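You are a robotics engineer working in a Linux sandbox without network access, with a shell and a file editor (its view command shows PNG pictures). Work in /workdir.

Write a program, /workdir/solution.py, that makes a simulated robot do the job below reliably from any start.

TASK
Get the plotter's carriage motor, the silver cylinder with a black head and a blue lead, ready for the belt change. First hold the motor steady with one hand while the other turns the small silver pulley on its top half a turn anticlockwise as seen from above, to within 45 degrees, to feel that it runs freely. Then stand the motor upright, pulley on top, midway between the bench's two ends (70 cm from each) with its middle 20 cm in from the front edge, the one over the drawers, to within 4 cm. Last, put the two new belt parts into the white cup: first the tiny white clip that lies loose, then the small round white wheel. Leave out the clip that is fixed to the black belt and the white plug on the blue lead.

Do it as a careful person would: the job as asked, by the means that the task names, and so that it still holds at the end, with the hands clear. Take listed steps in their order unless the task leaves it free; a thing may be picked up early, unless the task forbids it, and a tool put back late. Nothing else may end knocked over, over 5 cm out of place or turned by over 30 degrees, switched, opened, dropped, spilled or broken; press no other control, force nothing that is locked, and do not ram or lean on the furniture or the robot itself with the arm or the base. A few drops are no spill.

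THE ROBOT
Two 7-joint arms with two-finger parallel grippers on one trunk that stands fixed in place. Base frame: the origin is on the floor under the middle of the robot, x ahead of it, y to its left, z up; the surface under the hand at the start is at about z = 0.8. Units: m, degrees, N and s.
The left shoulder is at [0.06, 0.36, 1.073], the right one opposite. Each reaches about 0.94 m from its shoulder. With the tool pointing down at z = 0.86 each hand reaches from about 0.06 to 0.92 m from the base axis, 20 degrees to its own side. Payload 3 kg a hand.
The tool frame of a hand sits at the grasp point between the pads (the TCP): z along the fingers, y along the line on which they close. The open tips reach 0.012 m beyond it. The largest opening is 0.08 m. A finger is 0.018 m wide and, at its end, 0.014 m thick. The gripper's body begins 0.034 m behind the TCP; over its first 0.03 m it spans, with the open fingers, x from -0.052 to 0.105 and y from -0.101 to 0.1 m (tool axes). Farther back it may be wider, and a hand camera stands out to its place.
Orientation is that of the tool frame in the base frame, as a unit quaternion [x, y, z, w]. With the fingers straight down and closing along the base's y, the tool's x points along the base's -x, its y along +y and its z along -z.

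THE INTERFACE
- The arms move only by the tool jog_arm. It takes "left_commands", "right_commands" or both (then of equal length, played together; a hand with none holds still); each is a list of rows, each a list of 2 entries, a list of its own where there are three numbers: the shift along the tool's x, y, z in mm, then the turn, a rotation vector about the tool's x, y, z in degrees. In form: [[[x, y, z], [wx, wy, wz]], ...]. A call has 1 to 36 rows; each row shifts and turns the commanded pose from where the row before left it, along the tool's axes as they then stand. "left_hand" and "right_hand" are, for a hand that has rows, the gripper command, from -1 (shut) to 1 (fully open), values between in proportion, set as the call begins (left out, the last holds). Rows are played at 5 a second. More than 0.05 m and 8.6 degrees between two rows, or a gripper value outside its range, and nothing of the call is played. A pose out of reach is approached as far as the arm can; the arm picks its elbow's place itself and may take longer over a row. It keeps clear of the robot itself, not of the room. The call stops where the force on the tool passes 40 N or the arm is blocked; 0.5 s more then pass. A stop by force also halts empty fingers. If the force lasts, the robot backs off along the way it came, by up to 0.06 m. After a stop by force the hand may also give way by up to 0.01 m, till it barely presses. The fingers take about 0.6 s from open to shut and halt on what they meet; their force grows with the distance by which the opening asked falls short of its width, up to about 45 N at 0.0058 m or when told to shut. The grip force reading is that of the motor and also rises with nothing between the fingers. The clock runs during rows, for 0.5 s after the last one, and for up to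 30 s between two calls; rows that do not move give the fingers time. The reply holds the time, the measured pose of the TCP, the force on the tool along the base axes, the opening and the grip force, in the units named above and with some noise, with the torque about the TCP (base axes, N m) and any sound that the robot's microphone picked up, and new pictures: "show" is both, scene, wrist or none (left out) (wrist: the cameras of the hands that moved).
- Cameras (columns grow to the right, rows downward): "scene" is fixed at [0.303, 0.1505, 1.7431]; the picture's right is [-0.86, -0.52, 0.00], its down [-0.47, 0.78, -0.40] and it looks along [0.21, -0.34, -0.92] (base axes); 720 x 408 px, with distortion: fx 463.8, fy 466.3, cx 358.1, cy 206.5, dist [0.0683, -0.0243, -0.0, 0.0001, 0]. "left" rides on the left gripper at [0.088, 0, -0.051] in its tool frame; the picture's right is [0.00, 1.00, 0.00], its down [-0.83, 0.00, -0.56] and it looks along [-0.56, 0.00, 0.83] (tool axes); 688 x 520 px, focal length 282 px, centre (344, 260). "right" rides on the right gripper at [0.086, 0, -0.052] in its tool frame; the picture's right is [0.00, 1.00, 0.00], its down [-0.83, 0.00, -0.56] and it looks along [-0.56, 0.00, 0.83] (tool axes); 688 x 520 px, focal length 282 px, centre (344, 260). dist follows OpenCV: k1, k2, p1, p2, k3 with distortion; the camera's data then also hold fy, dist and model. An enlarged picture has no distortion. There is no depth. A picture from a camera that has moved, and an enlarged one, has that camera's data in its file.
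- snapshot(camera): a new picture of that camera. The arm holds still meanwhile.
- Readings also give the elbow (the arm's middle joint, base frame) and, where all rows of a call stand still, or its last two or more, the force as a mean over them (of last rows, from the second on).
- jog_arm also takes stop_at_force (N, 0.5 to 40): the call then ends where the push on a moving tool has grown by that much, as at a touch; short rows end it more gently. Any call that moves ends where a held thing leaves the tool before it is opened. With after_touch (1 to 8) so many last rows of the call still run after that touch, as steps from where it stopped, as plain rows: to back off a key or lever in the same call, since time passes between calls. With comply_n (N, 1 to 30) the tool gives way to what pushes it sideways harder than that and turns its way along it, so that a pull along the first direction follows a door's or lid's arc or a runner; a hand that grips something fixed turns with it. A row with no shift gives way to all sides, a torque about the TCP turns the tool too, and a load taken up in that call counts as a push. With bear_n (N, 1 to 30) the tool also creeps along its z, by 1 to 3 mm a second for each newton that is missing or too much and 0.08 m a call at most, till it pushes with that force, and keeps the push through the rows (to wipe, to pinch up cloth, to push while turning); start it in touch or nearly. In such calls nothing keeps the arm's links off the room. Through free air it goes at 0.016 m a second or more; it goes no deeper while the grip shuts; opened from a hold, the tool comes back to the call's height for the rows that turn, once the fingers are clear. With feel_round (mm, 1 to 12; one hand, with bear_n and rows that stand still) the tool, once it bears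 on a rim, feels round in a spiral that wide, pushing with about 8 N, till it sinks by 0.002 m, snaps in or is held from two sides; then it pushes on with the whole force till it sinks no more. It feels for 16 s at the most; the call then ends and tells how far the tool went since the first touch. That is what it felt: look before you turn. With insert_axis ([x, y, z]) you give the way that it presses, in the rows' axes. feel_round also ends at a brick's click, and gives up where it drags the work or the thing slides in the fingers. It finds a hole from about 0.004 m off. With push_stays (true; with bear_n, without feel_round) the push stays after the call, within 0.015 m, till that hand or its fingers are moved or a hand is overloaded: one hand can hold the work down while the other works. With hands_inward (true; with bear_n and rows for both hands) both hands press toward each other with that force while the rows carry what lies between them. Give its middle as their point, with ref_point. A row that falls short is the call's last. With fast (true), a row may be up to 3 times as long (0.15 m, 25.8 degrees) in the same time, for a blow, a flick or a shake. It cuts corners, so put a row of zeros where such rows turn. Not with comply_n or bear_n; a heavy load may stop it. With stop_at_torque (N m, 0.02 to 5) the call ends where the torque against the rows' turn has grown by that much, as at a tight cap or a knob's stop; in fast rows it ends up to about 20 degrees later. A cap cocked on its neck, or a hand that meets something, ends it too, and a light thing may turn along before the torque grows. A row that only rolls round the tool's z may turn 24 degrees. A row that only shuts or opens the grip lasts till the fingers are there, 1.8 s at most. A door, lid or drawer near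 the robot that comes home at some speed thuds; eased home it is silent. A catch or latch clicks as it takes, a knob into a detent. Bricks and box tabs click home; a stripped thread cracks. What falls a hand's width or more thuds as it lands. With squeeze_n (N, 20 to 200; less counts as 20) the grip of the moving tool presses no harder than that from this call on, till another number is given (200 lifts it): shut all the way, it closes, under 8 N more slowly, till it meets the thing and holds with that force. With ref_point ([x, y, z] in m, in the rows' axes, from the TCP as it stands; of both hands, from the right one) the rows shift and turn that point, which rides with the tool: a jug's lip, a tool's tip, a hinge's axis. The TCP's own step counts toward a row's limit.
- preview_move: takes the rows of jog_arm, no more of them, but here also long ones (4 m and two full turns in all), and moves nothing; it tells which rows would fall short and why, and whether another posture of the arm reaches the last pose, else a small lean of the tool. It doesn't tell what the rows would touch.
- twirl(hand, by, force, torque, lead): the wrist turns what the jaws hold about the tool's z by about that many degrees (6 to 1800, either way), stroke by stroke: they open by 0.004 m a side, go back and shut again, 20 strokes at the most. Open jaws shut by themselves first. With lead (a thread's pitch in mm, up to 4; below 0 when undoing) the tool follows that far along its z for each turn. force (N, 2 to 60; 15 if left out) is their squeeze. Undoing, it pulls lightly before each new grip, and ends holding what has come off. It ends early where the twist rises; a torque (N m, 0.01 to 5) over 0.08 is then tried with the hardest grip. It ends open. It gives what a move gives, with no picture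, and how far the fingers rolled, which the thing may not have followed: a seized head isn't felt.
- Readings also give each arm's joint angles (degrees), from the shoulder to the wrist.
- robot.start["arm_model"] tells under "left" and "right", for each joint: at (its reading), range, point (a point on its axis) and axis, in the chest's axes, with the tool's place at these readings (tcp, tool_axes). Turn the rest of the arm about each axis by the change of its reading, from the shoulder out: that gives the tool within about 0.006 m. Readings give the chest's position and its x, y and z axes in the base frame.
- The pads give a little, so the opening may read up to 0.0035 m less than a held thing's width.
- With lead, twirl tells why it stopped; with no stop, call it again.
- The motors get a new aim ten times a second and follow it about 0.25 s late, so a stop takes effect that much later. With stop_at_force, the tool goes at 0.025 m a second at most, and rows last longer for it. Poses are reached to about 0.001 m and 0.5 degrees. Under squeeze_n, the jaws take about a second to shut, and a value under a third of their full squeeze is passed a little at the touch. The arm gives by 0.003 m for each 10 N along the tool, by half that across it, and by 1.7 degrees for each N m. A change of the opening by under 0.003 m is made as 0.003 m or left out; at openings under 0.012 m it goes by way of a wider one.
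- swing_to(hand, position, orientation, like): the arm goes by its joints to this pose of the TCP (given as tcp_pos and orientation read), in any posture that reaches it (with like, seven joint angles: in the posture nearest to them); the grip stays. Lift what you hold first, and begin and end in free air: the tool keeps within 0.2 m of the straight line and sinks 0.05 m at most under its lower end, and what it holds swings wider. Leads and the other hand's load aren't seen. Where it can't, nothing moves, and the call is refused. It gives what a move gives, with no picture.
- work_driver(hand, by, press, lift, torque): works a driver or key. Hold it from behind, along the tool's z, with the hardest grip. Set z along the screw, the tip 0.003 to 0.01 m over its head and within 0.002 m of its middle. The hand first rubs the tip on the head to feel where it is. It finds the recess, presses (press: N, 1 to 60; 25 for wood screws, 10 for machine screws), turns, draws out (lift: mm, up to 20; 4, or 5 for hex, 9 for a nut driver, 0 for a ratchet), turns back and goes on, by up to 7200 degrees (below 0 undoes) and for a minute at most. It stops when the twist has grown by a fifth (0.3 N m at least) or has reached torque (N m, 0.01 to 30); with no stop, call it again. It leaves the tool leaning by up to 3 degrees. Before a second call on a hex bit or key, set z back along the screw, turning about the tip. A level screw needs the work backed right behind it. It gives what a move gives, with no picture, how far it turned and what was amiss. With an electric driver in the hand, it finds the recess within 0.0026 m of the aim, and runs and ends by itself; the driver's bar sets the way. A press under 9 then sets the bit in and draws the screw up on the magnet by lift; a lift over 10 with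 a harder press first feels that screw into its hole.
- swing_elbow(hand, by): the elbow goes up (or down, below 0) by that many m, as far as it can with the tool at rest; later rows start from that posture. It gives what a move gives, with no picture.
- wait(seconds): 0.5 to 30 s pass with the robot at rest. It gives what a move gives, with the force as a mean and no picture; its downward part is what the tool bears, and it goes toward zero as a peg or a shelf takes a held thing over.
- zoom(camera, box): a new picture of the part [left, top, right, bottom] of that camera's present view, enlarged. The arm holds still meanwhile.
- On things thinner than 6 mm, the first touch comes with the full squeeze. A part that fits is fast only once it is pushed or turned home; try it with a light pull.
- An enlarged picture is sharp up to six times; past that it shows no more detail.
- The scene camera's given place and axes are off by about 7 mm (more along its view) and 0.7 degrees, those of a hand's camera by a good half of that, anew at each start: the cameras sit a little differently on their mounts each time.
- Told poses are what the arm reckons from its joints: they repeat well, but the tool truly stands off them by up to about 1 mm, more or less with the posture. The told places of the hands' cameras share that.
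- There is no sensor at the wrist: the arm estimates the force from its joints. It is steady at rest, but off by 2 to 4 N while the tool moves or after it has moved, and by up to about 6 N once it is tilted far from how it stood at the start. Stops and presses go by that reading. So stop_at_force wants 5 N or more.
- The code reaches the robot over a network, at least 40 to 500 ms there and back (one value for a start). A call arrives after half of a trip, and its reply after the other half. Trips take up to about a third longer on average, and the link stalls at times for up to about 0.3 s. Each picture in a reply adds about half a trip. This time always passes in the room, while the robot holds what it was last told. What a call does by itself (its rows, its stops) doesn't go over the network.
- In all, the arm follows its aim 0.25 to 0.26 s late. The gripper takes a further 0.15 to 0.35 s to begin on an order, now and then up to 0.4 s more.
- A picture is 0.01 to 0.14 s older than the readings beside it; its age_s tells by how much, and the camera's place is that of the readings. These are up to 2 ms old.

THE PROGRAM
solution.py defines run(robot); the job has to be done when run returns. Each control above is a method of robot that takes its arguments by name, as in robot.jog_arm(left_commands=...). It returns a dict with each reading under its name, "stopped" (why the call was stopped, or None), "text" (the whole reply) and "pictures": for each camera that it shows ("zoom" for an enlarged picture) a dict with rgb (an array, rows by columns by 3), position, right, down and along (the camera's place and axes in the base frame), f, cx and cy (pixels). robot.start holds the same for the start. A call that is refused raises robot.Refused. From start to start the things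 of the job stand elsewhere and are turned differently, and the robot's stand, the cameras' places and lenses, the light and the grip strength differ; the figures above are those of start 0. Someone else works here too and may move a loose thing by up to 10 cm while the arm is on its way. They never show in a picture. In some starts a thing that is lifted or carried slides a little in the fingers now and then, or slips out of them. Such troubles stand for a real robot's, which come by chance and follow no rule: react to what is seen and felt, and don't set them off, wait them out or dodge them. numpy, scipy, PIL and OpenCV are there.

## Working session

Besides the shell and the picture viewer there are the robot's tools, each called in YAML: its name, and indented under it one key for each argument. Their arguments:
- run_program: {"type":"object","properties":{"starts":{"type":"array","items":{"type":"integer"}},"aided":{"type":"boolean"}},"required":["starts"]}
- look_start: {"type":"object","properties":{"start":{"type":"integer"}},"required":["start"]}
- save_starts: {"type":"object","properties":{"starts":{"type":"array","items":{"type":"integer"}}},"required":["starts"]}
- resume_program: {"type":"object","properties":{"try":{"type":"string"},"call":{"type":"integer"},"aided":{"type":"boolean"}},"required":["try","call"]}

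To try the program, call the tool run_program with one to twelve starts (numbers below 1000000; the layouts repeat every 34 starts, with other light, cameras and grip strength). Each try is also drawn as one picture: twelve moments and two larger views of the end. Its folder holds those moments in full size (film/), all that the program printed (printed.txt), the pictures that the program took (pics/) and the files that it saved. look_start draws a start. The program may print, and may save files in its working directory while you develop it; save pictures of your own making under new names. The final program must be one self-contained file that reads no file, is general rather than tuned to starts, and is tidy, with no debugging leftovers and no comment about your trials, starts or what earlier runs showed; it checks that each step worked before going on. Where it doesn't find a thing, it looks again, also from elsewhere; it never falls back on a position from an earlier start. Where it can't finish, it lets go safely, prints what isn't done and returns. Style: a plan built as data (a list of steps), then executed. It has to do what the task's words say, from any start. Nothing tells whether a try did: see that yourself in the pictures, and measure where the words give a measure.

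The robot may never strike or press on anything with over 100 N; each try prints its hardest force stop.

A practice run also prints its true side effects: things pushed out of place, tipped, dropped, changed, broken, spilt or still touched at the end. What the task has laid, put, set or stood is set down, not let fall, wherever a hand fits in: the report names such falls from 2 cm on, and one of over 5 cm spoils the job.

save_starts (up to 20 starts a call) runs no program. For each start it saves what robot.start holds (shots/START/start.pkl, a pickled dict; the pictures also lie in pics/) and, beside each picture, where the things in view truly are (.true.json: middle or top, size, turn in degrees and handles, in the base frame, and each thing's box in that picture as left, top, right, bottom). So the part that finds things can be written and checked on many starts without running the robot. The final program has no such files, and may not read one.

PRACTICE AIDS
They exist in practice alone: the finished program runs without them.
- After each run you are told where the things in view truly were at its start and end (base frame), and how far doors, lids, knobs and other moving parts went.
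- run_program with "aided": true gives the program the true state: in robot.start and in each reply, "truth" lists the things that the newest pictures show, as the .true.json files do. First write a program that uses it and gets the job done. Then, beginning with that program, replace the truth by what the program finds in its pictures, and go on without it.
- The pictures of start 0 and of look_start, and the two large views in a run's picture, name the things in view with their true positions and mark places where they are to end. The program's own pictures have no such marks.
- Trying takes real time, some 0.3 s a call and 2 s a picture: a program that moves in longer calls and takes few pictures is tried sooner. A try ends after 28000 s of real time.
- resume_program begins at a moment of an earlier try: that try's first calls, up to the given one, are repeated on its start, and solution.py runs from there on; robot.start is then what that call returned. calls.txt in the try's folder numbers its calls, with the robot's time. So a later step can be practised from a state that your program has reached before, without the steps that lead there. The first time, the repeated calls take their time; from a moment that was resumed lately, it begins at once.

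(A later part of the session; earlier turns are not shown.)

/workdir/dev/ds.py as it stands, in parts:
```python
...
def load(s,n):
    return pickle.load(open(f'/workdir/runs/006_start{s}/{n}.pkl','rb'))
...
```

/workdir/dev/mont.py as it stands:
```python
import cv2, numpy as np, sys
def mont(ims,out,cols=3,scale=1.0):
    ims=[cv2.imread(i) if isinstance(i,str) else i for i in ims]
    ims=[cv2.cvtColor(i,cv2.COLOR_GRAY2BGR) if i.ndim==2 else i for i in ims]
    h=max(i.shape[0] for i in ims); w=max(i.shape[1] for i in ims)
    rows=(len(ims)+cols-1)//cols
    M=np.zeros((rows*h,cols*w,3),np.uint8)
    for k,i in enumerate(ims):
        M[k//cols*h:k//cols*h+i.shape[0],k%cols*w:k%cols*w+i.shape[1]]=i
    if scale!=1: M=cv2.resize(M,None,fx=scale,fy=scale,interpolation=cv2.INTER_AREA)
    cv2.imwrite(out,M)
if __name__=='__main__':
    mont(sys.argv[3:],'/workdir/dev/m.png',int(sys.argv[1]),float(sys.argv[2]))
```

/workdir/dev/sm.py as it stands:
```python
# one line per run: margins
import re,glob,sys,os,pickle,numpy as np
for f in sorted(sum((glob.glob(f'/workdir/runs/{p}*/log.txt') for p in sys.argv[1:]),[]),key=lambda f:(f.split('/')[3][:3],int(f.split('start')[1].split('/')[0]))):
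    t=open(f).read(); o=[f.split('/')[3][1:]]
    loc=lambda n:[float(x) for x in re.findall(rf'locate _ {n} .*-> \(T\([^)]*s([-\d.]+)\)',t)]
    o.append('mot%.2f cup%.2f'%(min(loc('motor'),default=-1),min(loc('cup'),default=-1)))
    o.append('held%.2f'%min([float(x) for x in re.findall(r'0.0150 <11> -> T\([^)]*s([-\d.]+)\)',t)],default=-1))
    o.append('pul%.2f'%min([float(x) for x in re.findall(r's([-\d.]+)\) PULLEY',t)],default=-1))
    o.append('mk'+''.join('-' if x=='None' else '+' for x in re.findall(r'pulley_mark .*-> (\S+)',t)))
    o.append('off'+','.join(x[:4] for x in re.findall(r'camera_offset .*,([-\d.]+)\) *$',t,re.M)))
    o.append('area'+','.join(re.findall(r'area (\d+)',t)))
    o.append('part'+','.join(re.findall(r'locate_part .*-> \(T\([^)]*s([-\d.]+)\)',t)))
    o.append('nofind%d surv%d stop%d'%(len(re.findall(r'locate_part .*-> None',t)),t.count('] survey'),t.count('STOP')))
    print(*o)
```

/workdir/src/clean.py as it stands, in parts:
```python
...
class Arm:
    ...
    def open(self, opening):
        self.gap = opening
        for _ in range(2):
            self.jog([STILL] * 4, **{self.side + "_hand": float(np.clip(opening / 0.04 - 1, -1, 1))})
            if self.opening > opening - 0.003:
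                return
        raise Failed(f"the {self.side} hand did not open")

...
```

```bash
cd /workdir/runs && python3 ../dev/sm.py 014; grep -v "preview" 014_start1009/log.txt | sed -n '/motor_spot/,/survey/p' | cut -c1-190 | head -30; grep "TRUTH" 014_start1009/log.txt; echo; grep -B6 -A8 "fell short" 014_start1007/log.txt | cut -c1-260; grep -A3 "left the tool" 014_start10*/log.txt | cut -c1-170
```

```text
14_start1000 mot0.77 cup0.86 held0.50 pul1.41 mk++ off0.82,0.75 area0,0,299,290,297,942 part0.97,0.97,0.99 nofind0 surv1 stop0
14_start1001 mot0.82 cup0.91 held0.60 pul1.45 mk++ off0.80,0.78 area0,0,230,219,726 part0.98,0.96 nofind0 surv1 stop0
14_start1002 mot0.76 cup0.93 held0.57 pul1.51 mk+++ off0.75,0.61 area0,0,200,191,171,716 part0.97,0.92,0.98 nofind0 surv1 stop1
14_start1003 mot0.82 cup0.90 held0.61 pul1.55 mk++ off0.69,0.73 area0,0,0,152,165,892 part0.97,0.97,0.99 nofind0 surv1 stop2
14_start1004 mot0.82 cup0.92 held0.61 pul1.45 mk++ off0.68,0.63 area0,0,243,236,698 part0.99,0.94 nofind0 surv1 stop0
14_start1005 mot0.80 cup0.92 held0.55 pul1.45 mk++ off0.76,0.82 area0,0,189,175,1069 part0.98,0.99 nofind0 surv1 stop1
14_start1006 mot0.82 cup0.95 held0.63 pul1.39 mk++ off0.84,0.81 area0,0,175,187,874 part0.98,0.98 nofind0 surv1 stop0
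14_start1007 mot0.82 cup0.83 held0.58 pul1.45 mk++ off0.73,0.71 area0,0,164,114,129,169,802 part0.94,0.98,0.98,0.98 nofind0 surv2 stop2
14_start1008 mot0.81 cup0.91 held0.62 pul1.48 mk++ off0.68,0.73 area0,0,173,166,773 part0.98,0.98 nofind0 surv1 stop0
14_start1009 mot0.81 cup0.81 held0.58 pul1.46 mk++ off0.77,0.72 area0,0,200,242,189,708 part0.98,0.89,0.89 nofind0 surv1 stop2
14_start1010 mot0.80 cup0.90 held0.58 pul1.38 mk++ off0.82,0.76 area0,0,135,152,145,678 part0.98,0.99,0.97 nofind0 surv1 stop1
14_start1011 mot0.81 cup0.89 held0.55 pul1.43 mk++ off0.87,0.85 area0,0,216,212,553 part0.95,0.98 nofind0 surv1 stop1
[73 122s] motor_spot _ -> [0.5325 0.025 ] 
[74 125s]    TRUTH carriage motor [0.553, 0.013, 0.859] -73.0 0 moved 99
[74 125s]    TRUTH spare idler pulley [0.549, 0.121, 0.807] -6.0 0 moved 4
[74 125s]    TRUTH motor lead plug [0.481, 0.12, 0.806] 95.0 90 moved 11
[74 125s] carry _ left [7 P(0.633,-0.004,0.863,f-244,p-75)..P(0.531,0.028,0.863,f-244,p-75)] -> None top 0.863 w 0.0473 at P(0.532,0.028,0.865,f-244,p-75)
[75 126s] STOP stopped in row 3 (left hand): the force on the tool changed by as much as was asked; the commanded pose now li
[75 126s] creep left P(0.531,0.028,0.854,f-244,p-75) -> True at P(0.531,0.028,0.865,f-244,p-75) w 0.0473 F [1.4, -1.4, -1.3]
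[76 128s]    TRUTH carriage motor [0.556, 0.015, 0.859] -74.0 0 moved 4
[76 128s] open left 0.0660 -> None at P(0.531,0.028,0.865,f-244,p-75) w 0.0660 F [0.2, -1.8, -2.1]
[77 130s] set_down _ left [0.5312 0.0282 0.855 ] -> None 
[78 134s] swing left P(0.350,0.550,1.150,f0,p0) (10.3000,-4.2000,5.1000,111.8000,0.4000,72.4000,15.3000) -> None at P(0.350,0.550,1.150,f0,p0) w 0.0663 F [-0.9, 0.8, -1.5]
[81 138s] find _ T(0.5325,0.0250,0,s0.58) 0.1300 <72> -> T(0.5395,0.0190,16,s0.81) MOTOR
[81 138s] locate _ motor _ T(0.5325,0.0250,0,s0.58) <72> -> (T(0.5395,0.0190,16,s0.81),right,_) 
[84 151s] open left 0.0800 -> None at P(0.350,0.550,1.150,f0,p0) w 0.0800 F [-1.8, -0.5, 0.2]
[96 162s] open right 0.0800 -> None at P(0.352,-0.548,1.151,f0,p-0) w 0.0798 F [-2.8, 0.3, 2.5]
[109 174s] find _ T(0.5640,-0.2650,0,s0.94) 0.1300 (0) -> T(0.5640,-0.2650,0,s0.93) CUP
[109 174s] locate _ cup _ T(0.5640,-0.2650,0,s0.94) -> (T(0.5640,-0.2650,0,s0.93),right,_) 
[110 174s] locate_cup _ -> None area 0 at None
[113 179s] find _ T(0.5395,0.0190,16,s0.81) 0.0080 -> T(0.5515,0.0130,16,s0.07) MOTOR
[113 179s] find _ T(0.5640,-0.2650,0,s0.93) 0.0080 -> T(0.5690,-0.2590,0,s0.24) CUP
[114 179s] as_part ([ 0.7642 -0.1085],61.2940,[0.016  0.0091],0.9640,0.0000,0.0000,0.0000,1) clip -> T(0.7642,-0.1085,61,s0.98) 
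[114 179s] as_part ([ 0.7643 -0.1086],61.9275,[0.016  0.0093],0.9653,0.0000,0.0000,0.0000,1) clip -> T(0.7643,-0.1086,62,s0.98) 
[114 179s] locate_part _ clip -> (T(0.7643,-0.1086,62,s0.98),[]) 
[116 182s] open right 0.0272 -> None at P(0.752,-0.169,0.993,f-100,p-20) w 0.0275 F [-3.2, -0.9, 2.3]
[119 190s] find _ T(0.7643,-0.1086,62,s0.98) 0.0200 -> T(0.7648,-0.1011,62,s0.53) PART
[120 193s] creep right P(0.764,-0.106,0.816,f62,p12) -> False at P(0.764,-0.106,0.816,f62,p12) w 0.0275 F [-1.5, 0.1, 2.9]
[121 196s] shut right 25 -> 0.0083 at P(0.764,-0.106,0.816,f62,p12) w 0.0083 F [-1.4, 0.0, 3.2]
[121 196s] pick _ clip T(0.7643,-0.1086,62,s0.98) [] -> right 
[123 202s]    TRUTH spare belt clip [0.566, -0.262, 0.88] -30.0 4 moved 261
[123 202s] carry _ right [18 P(0.761,-0.112,0.845,f62,p12)..P(0.566,-0.261,0.886,f60,p8)] -> None top 0.886 w 0.0083 at P(0.566,-0.261,0.884,f60,p8)
[74 125s]    TRUTH carriage motor [0.553, 0.013, 0.859] -73.0 0 moved 99
[74 125s]    TRUTH spare idler pulley [0.549, 0.121, 0.807] -6.0 0 moved 4
[74 125s]    TRUTH motor lead plug [0.481, 0.12, 0.806] 95.0 90 moved 11
[76 128s]    TRUTH carriage motor [0.556, 0.015, 0.859] -74.0 0 moved 4
[123 202s]    TRUTH spare belt clip [0.566, -0.262, 0.88] -30.0 4 moved 261
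[125 205s]    TRUTH spare belt clip [0.569, -0.255, 0.825] -30.0 4 moved 56
[126 206s]    TRUTH spare belt clip [0.568, -0.256, 0.814] -31.0 0 moved 11
[148 235s]    TRUTH spare idler pulley [0.547, 0.118, 0.807] -6.0 0 moved 4
[148 235s]    TRUTH motor lead plug [0.497, 0.154, 0.806] 60.0 90 moved 38
[150 238s]    TRUTH spare idler pulley [0.542, 0.126, 0.807] 18.0 0 moved 9
[150 238s]    TRUTH motor lead plug [0.491, 0.156, 0.806] 62.0 90 moved 6
[170 270s]    TRUTH spare idler pulley [0.54, 0.126, 0.807] 16.0 0 moved 2
[170 270s]    TRUTH motor lead plug [0.489, 0.156, 0.806] 63.0 90 moved 2
[172 280s]    TRUTH carriage motor [0.526, -0.035, 0.859] 83.0 0 moved 58
[172 280s]    TRUTH spare belt clip [0.576, -0.267, 0.814] -36.0 0 moved 14
[172 280s]    TRUTH rinsing cup [0.57, -0.276, 0.828] 133.0 0 moved 13
[172 280s]    TRUTH spare idler pulley [0.562, -0.266, 0.872] -13.0 0 moved 398
[172 280s]    TRUTH motor lead plug [0.54, -0.224, 0.838] 39.0 41 moved 385
[176 284s]    TRUTH carriage motor [0.527, -0.044, 0.859] 88.0 0 moved 9
[176 284s]    TRUTH spare belt clip [0.579, -0.274, 0.814] -39.0 0 moved 8
[176 284s]    TRUTH rinsing cup [0.574, -0.283, 0.828] 130.0 0 moved 8
[176 284s]    TRUTH spare idler pulley [0.57, -0.274, 0.871] -13.0 0 moved 11
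[176 284s]    TRUTH motor lead plug [0.546, -0.23, 0.841] 39.0 47 moved 9
[179 287s]    TRUTH carriage motor [0.528, -0.052, 0.859] 90.0 0 moved 8
[179 287s]    TRUTH spare belt clip [0.581, -0.278, 0.814] -41.0 0 moved 4
[179 287s]    TRUTH rinsing cup [0.575, -0.287, 0.828] 128.0 0 moved 4
[179 287s]    TRUTH spare idler pulley [0.574, -0.28, 0.872] -13.0 0 moved 7
[179 287s]    TRUTH motor lead plug [0.551, -0.234, 0.844] 37.0 50 moved 6
[181 289s]    TRUTH carriage motor [0.531, -0.069, 0.859] 92.0 0 moved 17
[181 289s]    TRUTH spare belt clip [0.582, -0.282, 0.816] -42.0 2 moved 5
[181 289s]    TRUTH rinsing cup [0.575, -0.289, 0.829] 127.0 2 moved 2
[181 289s]    TRUTH spare idler pulley [0.576, -0.285, 0.834] -13.0 0 moved 38
[181 289s]    TRUTH motor lead plug [0.562, -0.239, 0.863] -8.0 120 moved 23
[182 292s]    TRUTH spare belt clip [0.584, -0.275, 0.815] -42.0 1 moved 7
[182 292s]    TRUTH spare idler pulley [0.577, -0.284, 0.832] -13.0 31 moved 2
[182 292s]    TRUTH motor lead plug [0.561, -0.241, 0.863] -2.0 118 moved 2
[183 292s]    TRUTH spare belt clip [0.586, -0.267, 0.815] -46.0 6 moved 8
[183 292s]    TRUTH spare idler pulley [0.582, -0.28, 0.824] -19.0 74 moved 10
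[183 292s]    TRUTH motor lead plug [0.559, -0.246, 0.864] -16.0 133 moved 5
[210 336s]    TRUTH carriage motor [0.532, 0.025, 0.867] 93.0 0 moved 95
[210 336s]    TRUTH spare belt clip [0.58, -0.178, 0.814] -25.0 0 moved 89
[210 336s]    TRUTH rinsing cup [0.577, -0.2, 0.828] 148.0 0 moved 88
[210 336s]    TRUTH spare idler pulley [0.576, -0.192, 0.823] -9.0 83 moved 88
[210 336s]    TRUTH motor lead plug [0.545, -0.17, 0.864] -17.0 138 moved 77
[211 338s]    TRUTH carriage motor [0.532, 0.025, 0.859] 93.0 0 moved 8
[211 338s]    TRUTH rinsing cup [0.578, -0.198, 0.828] 148.0 0 moved 2

014_start1002/log.txt:[164 278s] STOP stopped in row 17 (left hand): the held thing left the tool; the commanded pose is now the measured one
014_start1002/log.txt:[164 278s] carry RAISED Failed('stopped in row 17 (left hand): the held thing left the tool; the commanded pose is now the measured one')
014_start1002/log.txt:[164 278s] carry_to RAISED Failed('stopped in row 17 (left hand): the held thing left the tool; the commanded pose is now the measured one')
014_start1002/log.txt-[165 280s] open right 0.0300 -> None at P(0.352,-0.550,1.149,f0,p-0) w 0.0302 F [0.9, -0.6, -0.2]
014_start1002/log.txt-[167 282s] carry RAISED Failed('the wheel slipped out')
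014_start1002/log.txt-[167 282s] carry_to RAISED Failed('the wheel slipped out')
--
014_start1003/log.txt:[123 217s] STOP stopped in row 7 (right hand): the held thing left the tool; the commanded pose is now the measured one
014_start1003/log.txt:[123 217s] carry RAISED Failed('stopped in row 7 (right hand): the held thing left the tool; the commanded pose is now the measured one')
014_start1003/log.txt:[123 217s] carry_to RAISED Failed('stopped in row 7 (right hand): the held thing left the tool; the commanded pose is now the measured one')
014_start1003/log.txt-[125 222s] open left 0.0800 -> None at P(0.351,0.551,1.147,f-0,p0) w 0.0796 F [-0.1, -0.1, 0.8]
014_start1003/log.txt-[125 222s] let_go _ -> None 
014_start1003/log.txt-[128 225s] find _ T(0.6700,-0.3530,0,s0.92) 0.1300 (0) -> T(0.6700,-0.3530,0,s0.93) CUP
--
014_start1007/log.txt:[185 330s] STOP stopped in row 26 (right hand): the held thing left the tool; the commanded pose is now the measured one
014_start1007/log.txt:[185 330s] carry RAISED Failed('stopped in row 26 (right hand): the held thing left the tool; the commanded pose is now the measured one')
014_start1007/log.txt:[185 330s] carry_to RAISED Failed('stopped in row 26 (right hand): the held thing left the tool; the commanded pose is now the measured one')
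014_start1007/log.txt-[187 335s] open left 0.0800 -> None at P(0.349,0.548,1.149,f0,p0) w 0.0796 F [-1.1, 2.3, -0.5]
014_start1007/log.txt-[187 335s] let_go _ -> None 
014_start1007/log.txt-[190 338s] find _ T(0.6019,-0.3691,0,s0.88) 0.1300 (0) -> T(0.6019,-0.3691,0,s0.88) CUP
--
014_start1009/log.txt:[150 238s] STOP stopped in row 5 (right hand): the held thing left the tool; the commanded pose is now the measured one
014_start1009/log.txt:[150 238s] carry RAISED Failed('stopped in row 5 (right hand): the held thing left the tool; the commanded pose is now the measured one')
014_start1009/log.txt:[150 238s] carry_to RAISED Failed('stopped in row 5 (right hand): the held thing left the tool; the commanded pose is now the measured one')
014_start1009/log.txt-[152 242s] open left 0.0800 -> None at P(0.349,0.548,1.150,f0,p-0) w 0.0800 F [-0.7, 0.1, 0.2]
014_start1009/log.txt-[152 242s] let_go _ -> None 
014_start1009/log.txt-[155 245s] find _ T(0.5620,-0.2660,0,s0.89) 0.1300 (0) -> T(0.5620,-0.2670,0,s0.89) CUP
--
014_start1010/log.txt:[150 260s] STOP stopped in row 21 (right hand): the held thing left the tool; the commanded pose is now the measured one
014_start1010/log.txt:[150 260s] carry RAISED Failed('stopped in row 21 (right hand): the held thing left the tool; the commanded pose is now the measured one')
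014_start1010/log.txt:[150 260s] carry_to RAISED Failed('stopped in row 21 (right hand): the held thing left the tool; the commanded pose is now the measured one')
014_start1010/log.txt-[152 264s] open left 0.0800 -> None at P(0.349,0.549,1.150,f-0,p-0) w 0.0800 F [0.1, 0.8, -1.1]
014_start1010/log.txt-[152 264s] let_go _ -> None 
014_start1010/log.txt-[155 267s] find _ T(0.7260,-0.2150,0,s0.94) 0.1300 (0) -> T(0.7260,-0.2150,0,s0.95) CUP
```

View /workdir/runs/014_start1009/film.png

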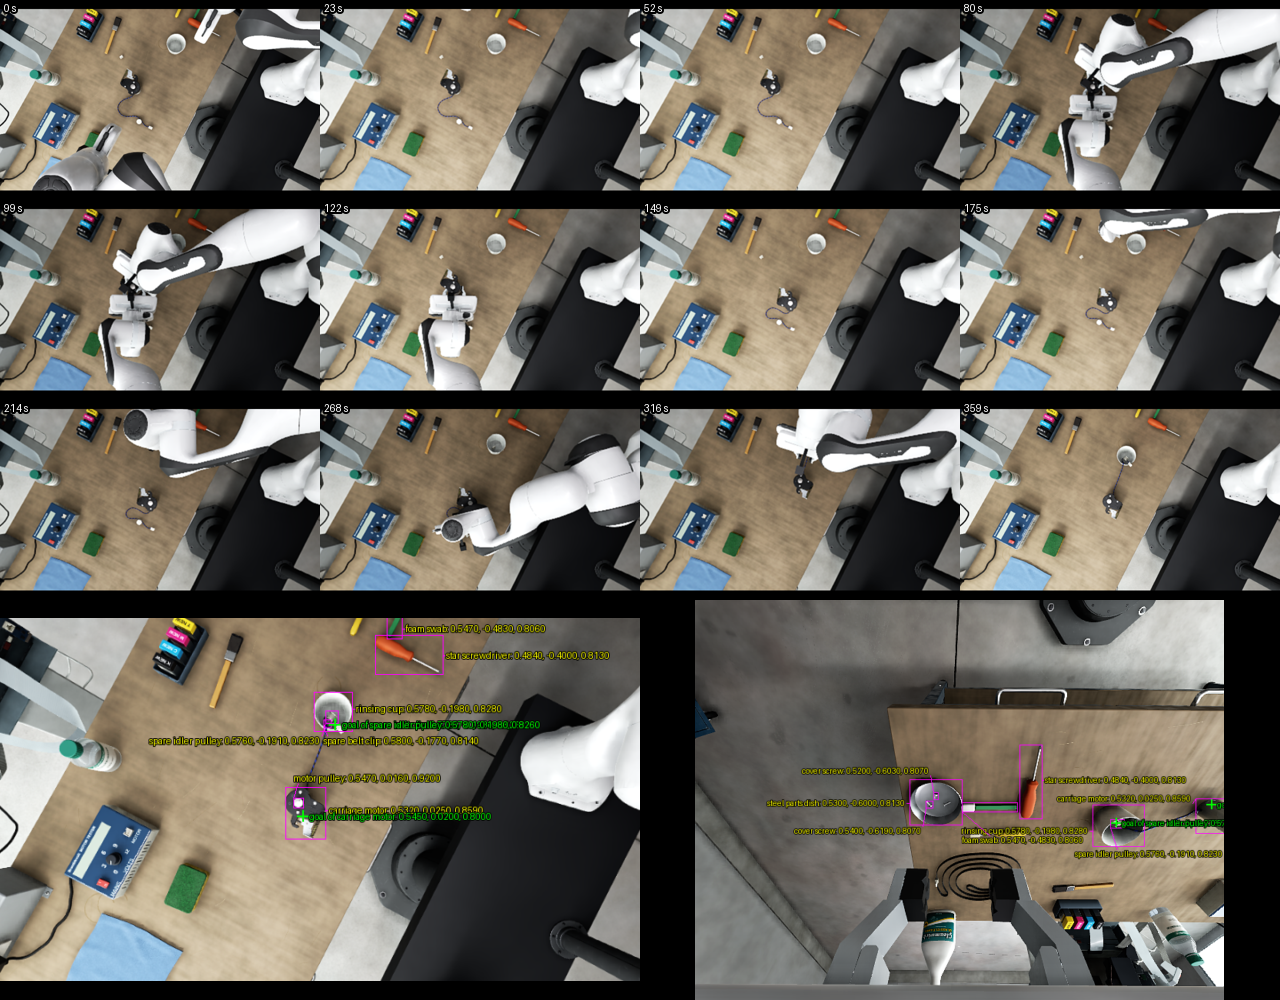

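```bash
cd /workdir/dev && sed -n '/^\[13[0-9] /,/^\[184/p' ../runs/014_start1009/log.txt | grep -v "preview\|TRUTH\|MOTOR\|CUP" | cut -c1-200; python3 - <<'EOF'
import pickle
L=pickle.load(open('/workdir/runs/014_start1009/log.pkl','rb'))
print([(i,n[:4]) for i,(n,k,d) in enumerate(L) if n in('snapshot','zoom') and 130<i<190])
EOF
```

```text
[132 214s] locate _ cup _ T(0.5640,-0.2650,0,s0.93) -> (T(0.5620,-0.2660,0,s0.88),right,_) 
[133 214s] locate_cup _ -> None area 200 at [0.005 0.01 ]
[136 216s] locate _ cup _ T(0.5620,-0.2660,0,s0.88) -> (T(0.5620,-0.2660,0,s0.89),right,_) 
[137 216s] locate_cup _ -> None area 242 at [0.005 0.01 ]
[141 220s] as_part ([0.5478 0.1177],45.0000,[0.0235 0.0233],0.7949,0.0831,16.4707,0.0000,1) wheel -> T(0.5478,0.1177,45,s0.89) 
[141 220s] as_part ([0.5462 0.1174],6.9530,[0.0279 0.0237],0.7578,0.0624,16.0464,0.0000,1) wheel -> None 
[141 220s] locate_part _ wheel -> (T(0.5478,0.1177,45,s0.89),<199>) 
[143 226s] open right 0.0415 -> None at P(0.490,0.145,0.994,f-200,p-20) w 0.0413 F [-3.6, -0.4, 2.0]
[146 229s] find _ T(0.5478,0.1177,45,s0.89) 0.0200 -> T(0.5478,0.1177,45,s0.89) PART
[147 232s] creep right P(0.545,0.120,0.818,f-210,p-24) -> False at P(0.545,0.120,0.818,f-210,p-24) w 0.0413 F [-2.8, 0.0, 4.2]
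[148 235s] shut right 25 -> 0.0150 at P(0.545,0.120,0.818,f-210,p-24) w 0.0150 F [-2.8, -0.1, 4.2]
[148 235s] pick _ wheel T(0.5478,0.1177,45,s0.89) <199> -> right 
[150 238s] STOP stopped in row 5 (right hand): the held thing left the tool; the commanded pose is now the measured one
[150 238s] carry RAISED Failed('stopped in row 5 (right hand): the held thing left the tool; the commanded pose is now the measured one')
[150 238s] carry_to RAISED Failed('stopped in row 5 (right hand): the held thing left the tool; the commanded pose is now the measured one')
[152 242s] open left 0.0800 -> None at P(0.349,0.548,1.150,f0,p-0) w 0.0800 F [-0.7, 0.1, 0.2]
[152 242s] let_go _ -> None 
[155 245s] locate _ cup _ T(0.5620,-0.2660,0,s0.89) -> (T(0.5620,-0.2670,0,s0.89),right,_) 
[156 245s] locate_cup _ -> None area 189 at [0.004 0.009]
[163 249s] as_part ([0.541  0.1229],90.0000,[0.0234 0.0231],0.7984,0.0868,19.6706,0.0000,1) wheel -> T(0.5410,0.1229,90,s0.86) 
[163 249s] as_part ([0.541  0.1229],144.4623,[0.0236 0.0235],0.8139,0.0715,12.9470,3.5424,1) wheel -> T(0.5410,0.1229,144,s0.89) 
[163 249s] locate_part _ wheel -> (T(0.5410,0.1229,144,s0.89),<220>) 
[165 256s] open right 0.0415 -> None at P(0.485,0.156,0.991,f-210,p-20) w 0.0415 F [-2.2, -1.7, -0.1]
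[168 264s] find _ T(0.5410,0.1229,144,s0.89) 0.0200 -> T(0.5425,0.1249,144,s0.87) PART
[169 268s] creep right P(0.542,0.124,0.815,f-51,p0) -> False at P(0.543,0.124,0.816,f-51,p0) w 0.0415 F [-2.8, 0.0, 3.0]
[170 270s] shut right 25 -> 0.0150 at P(0.541,0.124,0.816,f-50,p-0) w 0.0150 F [-6.2, -0.3, 2.2]
[170 270s] pick _ wheel T(0.5410,0.1229,144,s0.89) <220> -> right 
[173 281s] carry _ right [29 P(0.542,0.124,0.815,f-51,p0)..P(0.562,-0.267,0.882,f-80,p0)] -> None top 0.910 w 0.0150 at P(0.562,-0.267,0.881,f-80,p-0)
[173 281s] carry_to _ right [8 P(0.562,-0.267,0.842,f-80,p0)..P(0.560,-0.279,0.843,f-100,p8)] <14024> -> P(0.562,-0.267,0.842,f-80,p0) 
[176 284s] carry _ right [6 P(0.562,-0.267,0.882,f-80,p0)..P(0.570,-0.276,0.882,f-80,p0)] -> None top 0.882 w 0.0150 at P(0.570,-0.276,0.880,f-80,p0)
[176 284s] carry_to _ right [8 P(0.570,-0.276,0.842,f-80,p0)..P(0.564,-0.266,0.843,f-60,p-8)] <14024> -> P(0.570,-0.276,0.842,f-80,p0) 
[179 287s] carry _ right [6 P(0.570,-0.276,0.882,f-80,p0)..P(0.574,-0.282,0.882,f-80,p0)] -> None top 0.882 w 0.0150 at P(0.574,-0.282,0.881,f-80,p-0)
[179 287s] carry_to _ right [8 P(0.574,-0.282,0.842,f-80,p0)..P(0.576,-0.270,0.843,f-100,p-8)] <14024> -> P(0.574,-0.282,0.842,f-80,p0) 
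[181 289s] creep right P(0.575,-0.286,0.842,f-80,p0) -> False at P(0.576,-0.287,0.842,f-80,p0) w 0.0150 F [-6.5, 2.5, 3.7]
[182 292s] open right 0.0190 -> None at P(0.576,-0.287,0.842,f-80,p0) w 0.0190 F [-1.9, 2.4, 1.7]
[184 294s] open right 0.0300 -> None at P(0.576,-0.286,0.848,f-80,p0) w 0.0300 F [-3.2, 1.5, 1.3]
[(132, 'snap'), (133, 'zoom'), (136, 'snap'), (137, 'zoom'), (140, 'snap'), (141, 'zoom'), (146, 'snap'), (155, 'snap'), (156, 'zoom'), (159, 'snap'), (162, 'snap'), (163, 'zoom'), (168, 'snap'), (174, 'snap'), (177, 'snap'), (180, 'snap'), (188, 'snap'), (189, 'zoom')]
```

```bash
cd /workdir/dev && python3 lg.py 3 0.85 rgb 014_start1009:140,141,146,162,163,168,174,188,189
```

```text
(no output)
```

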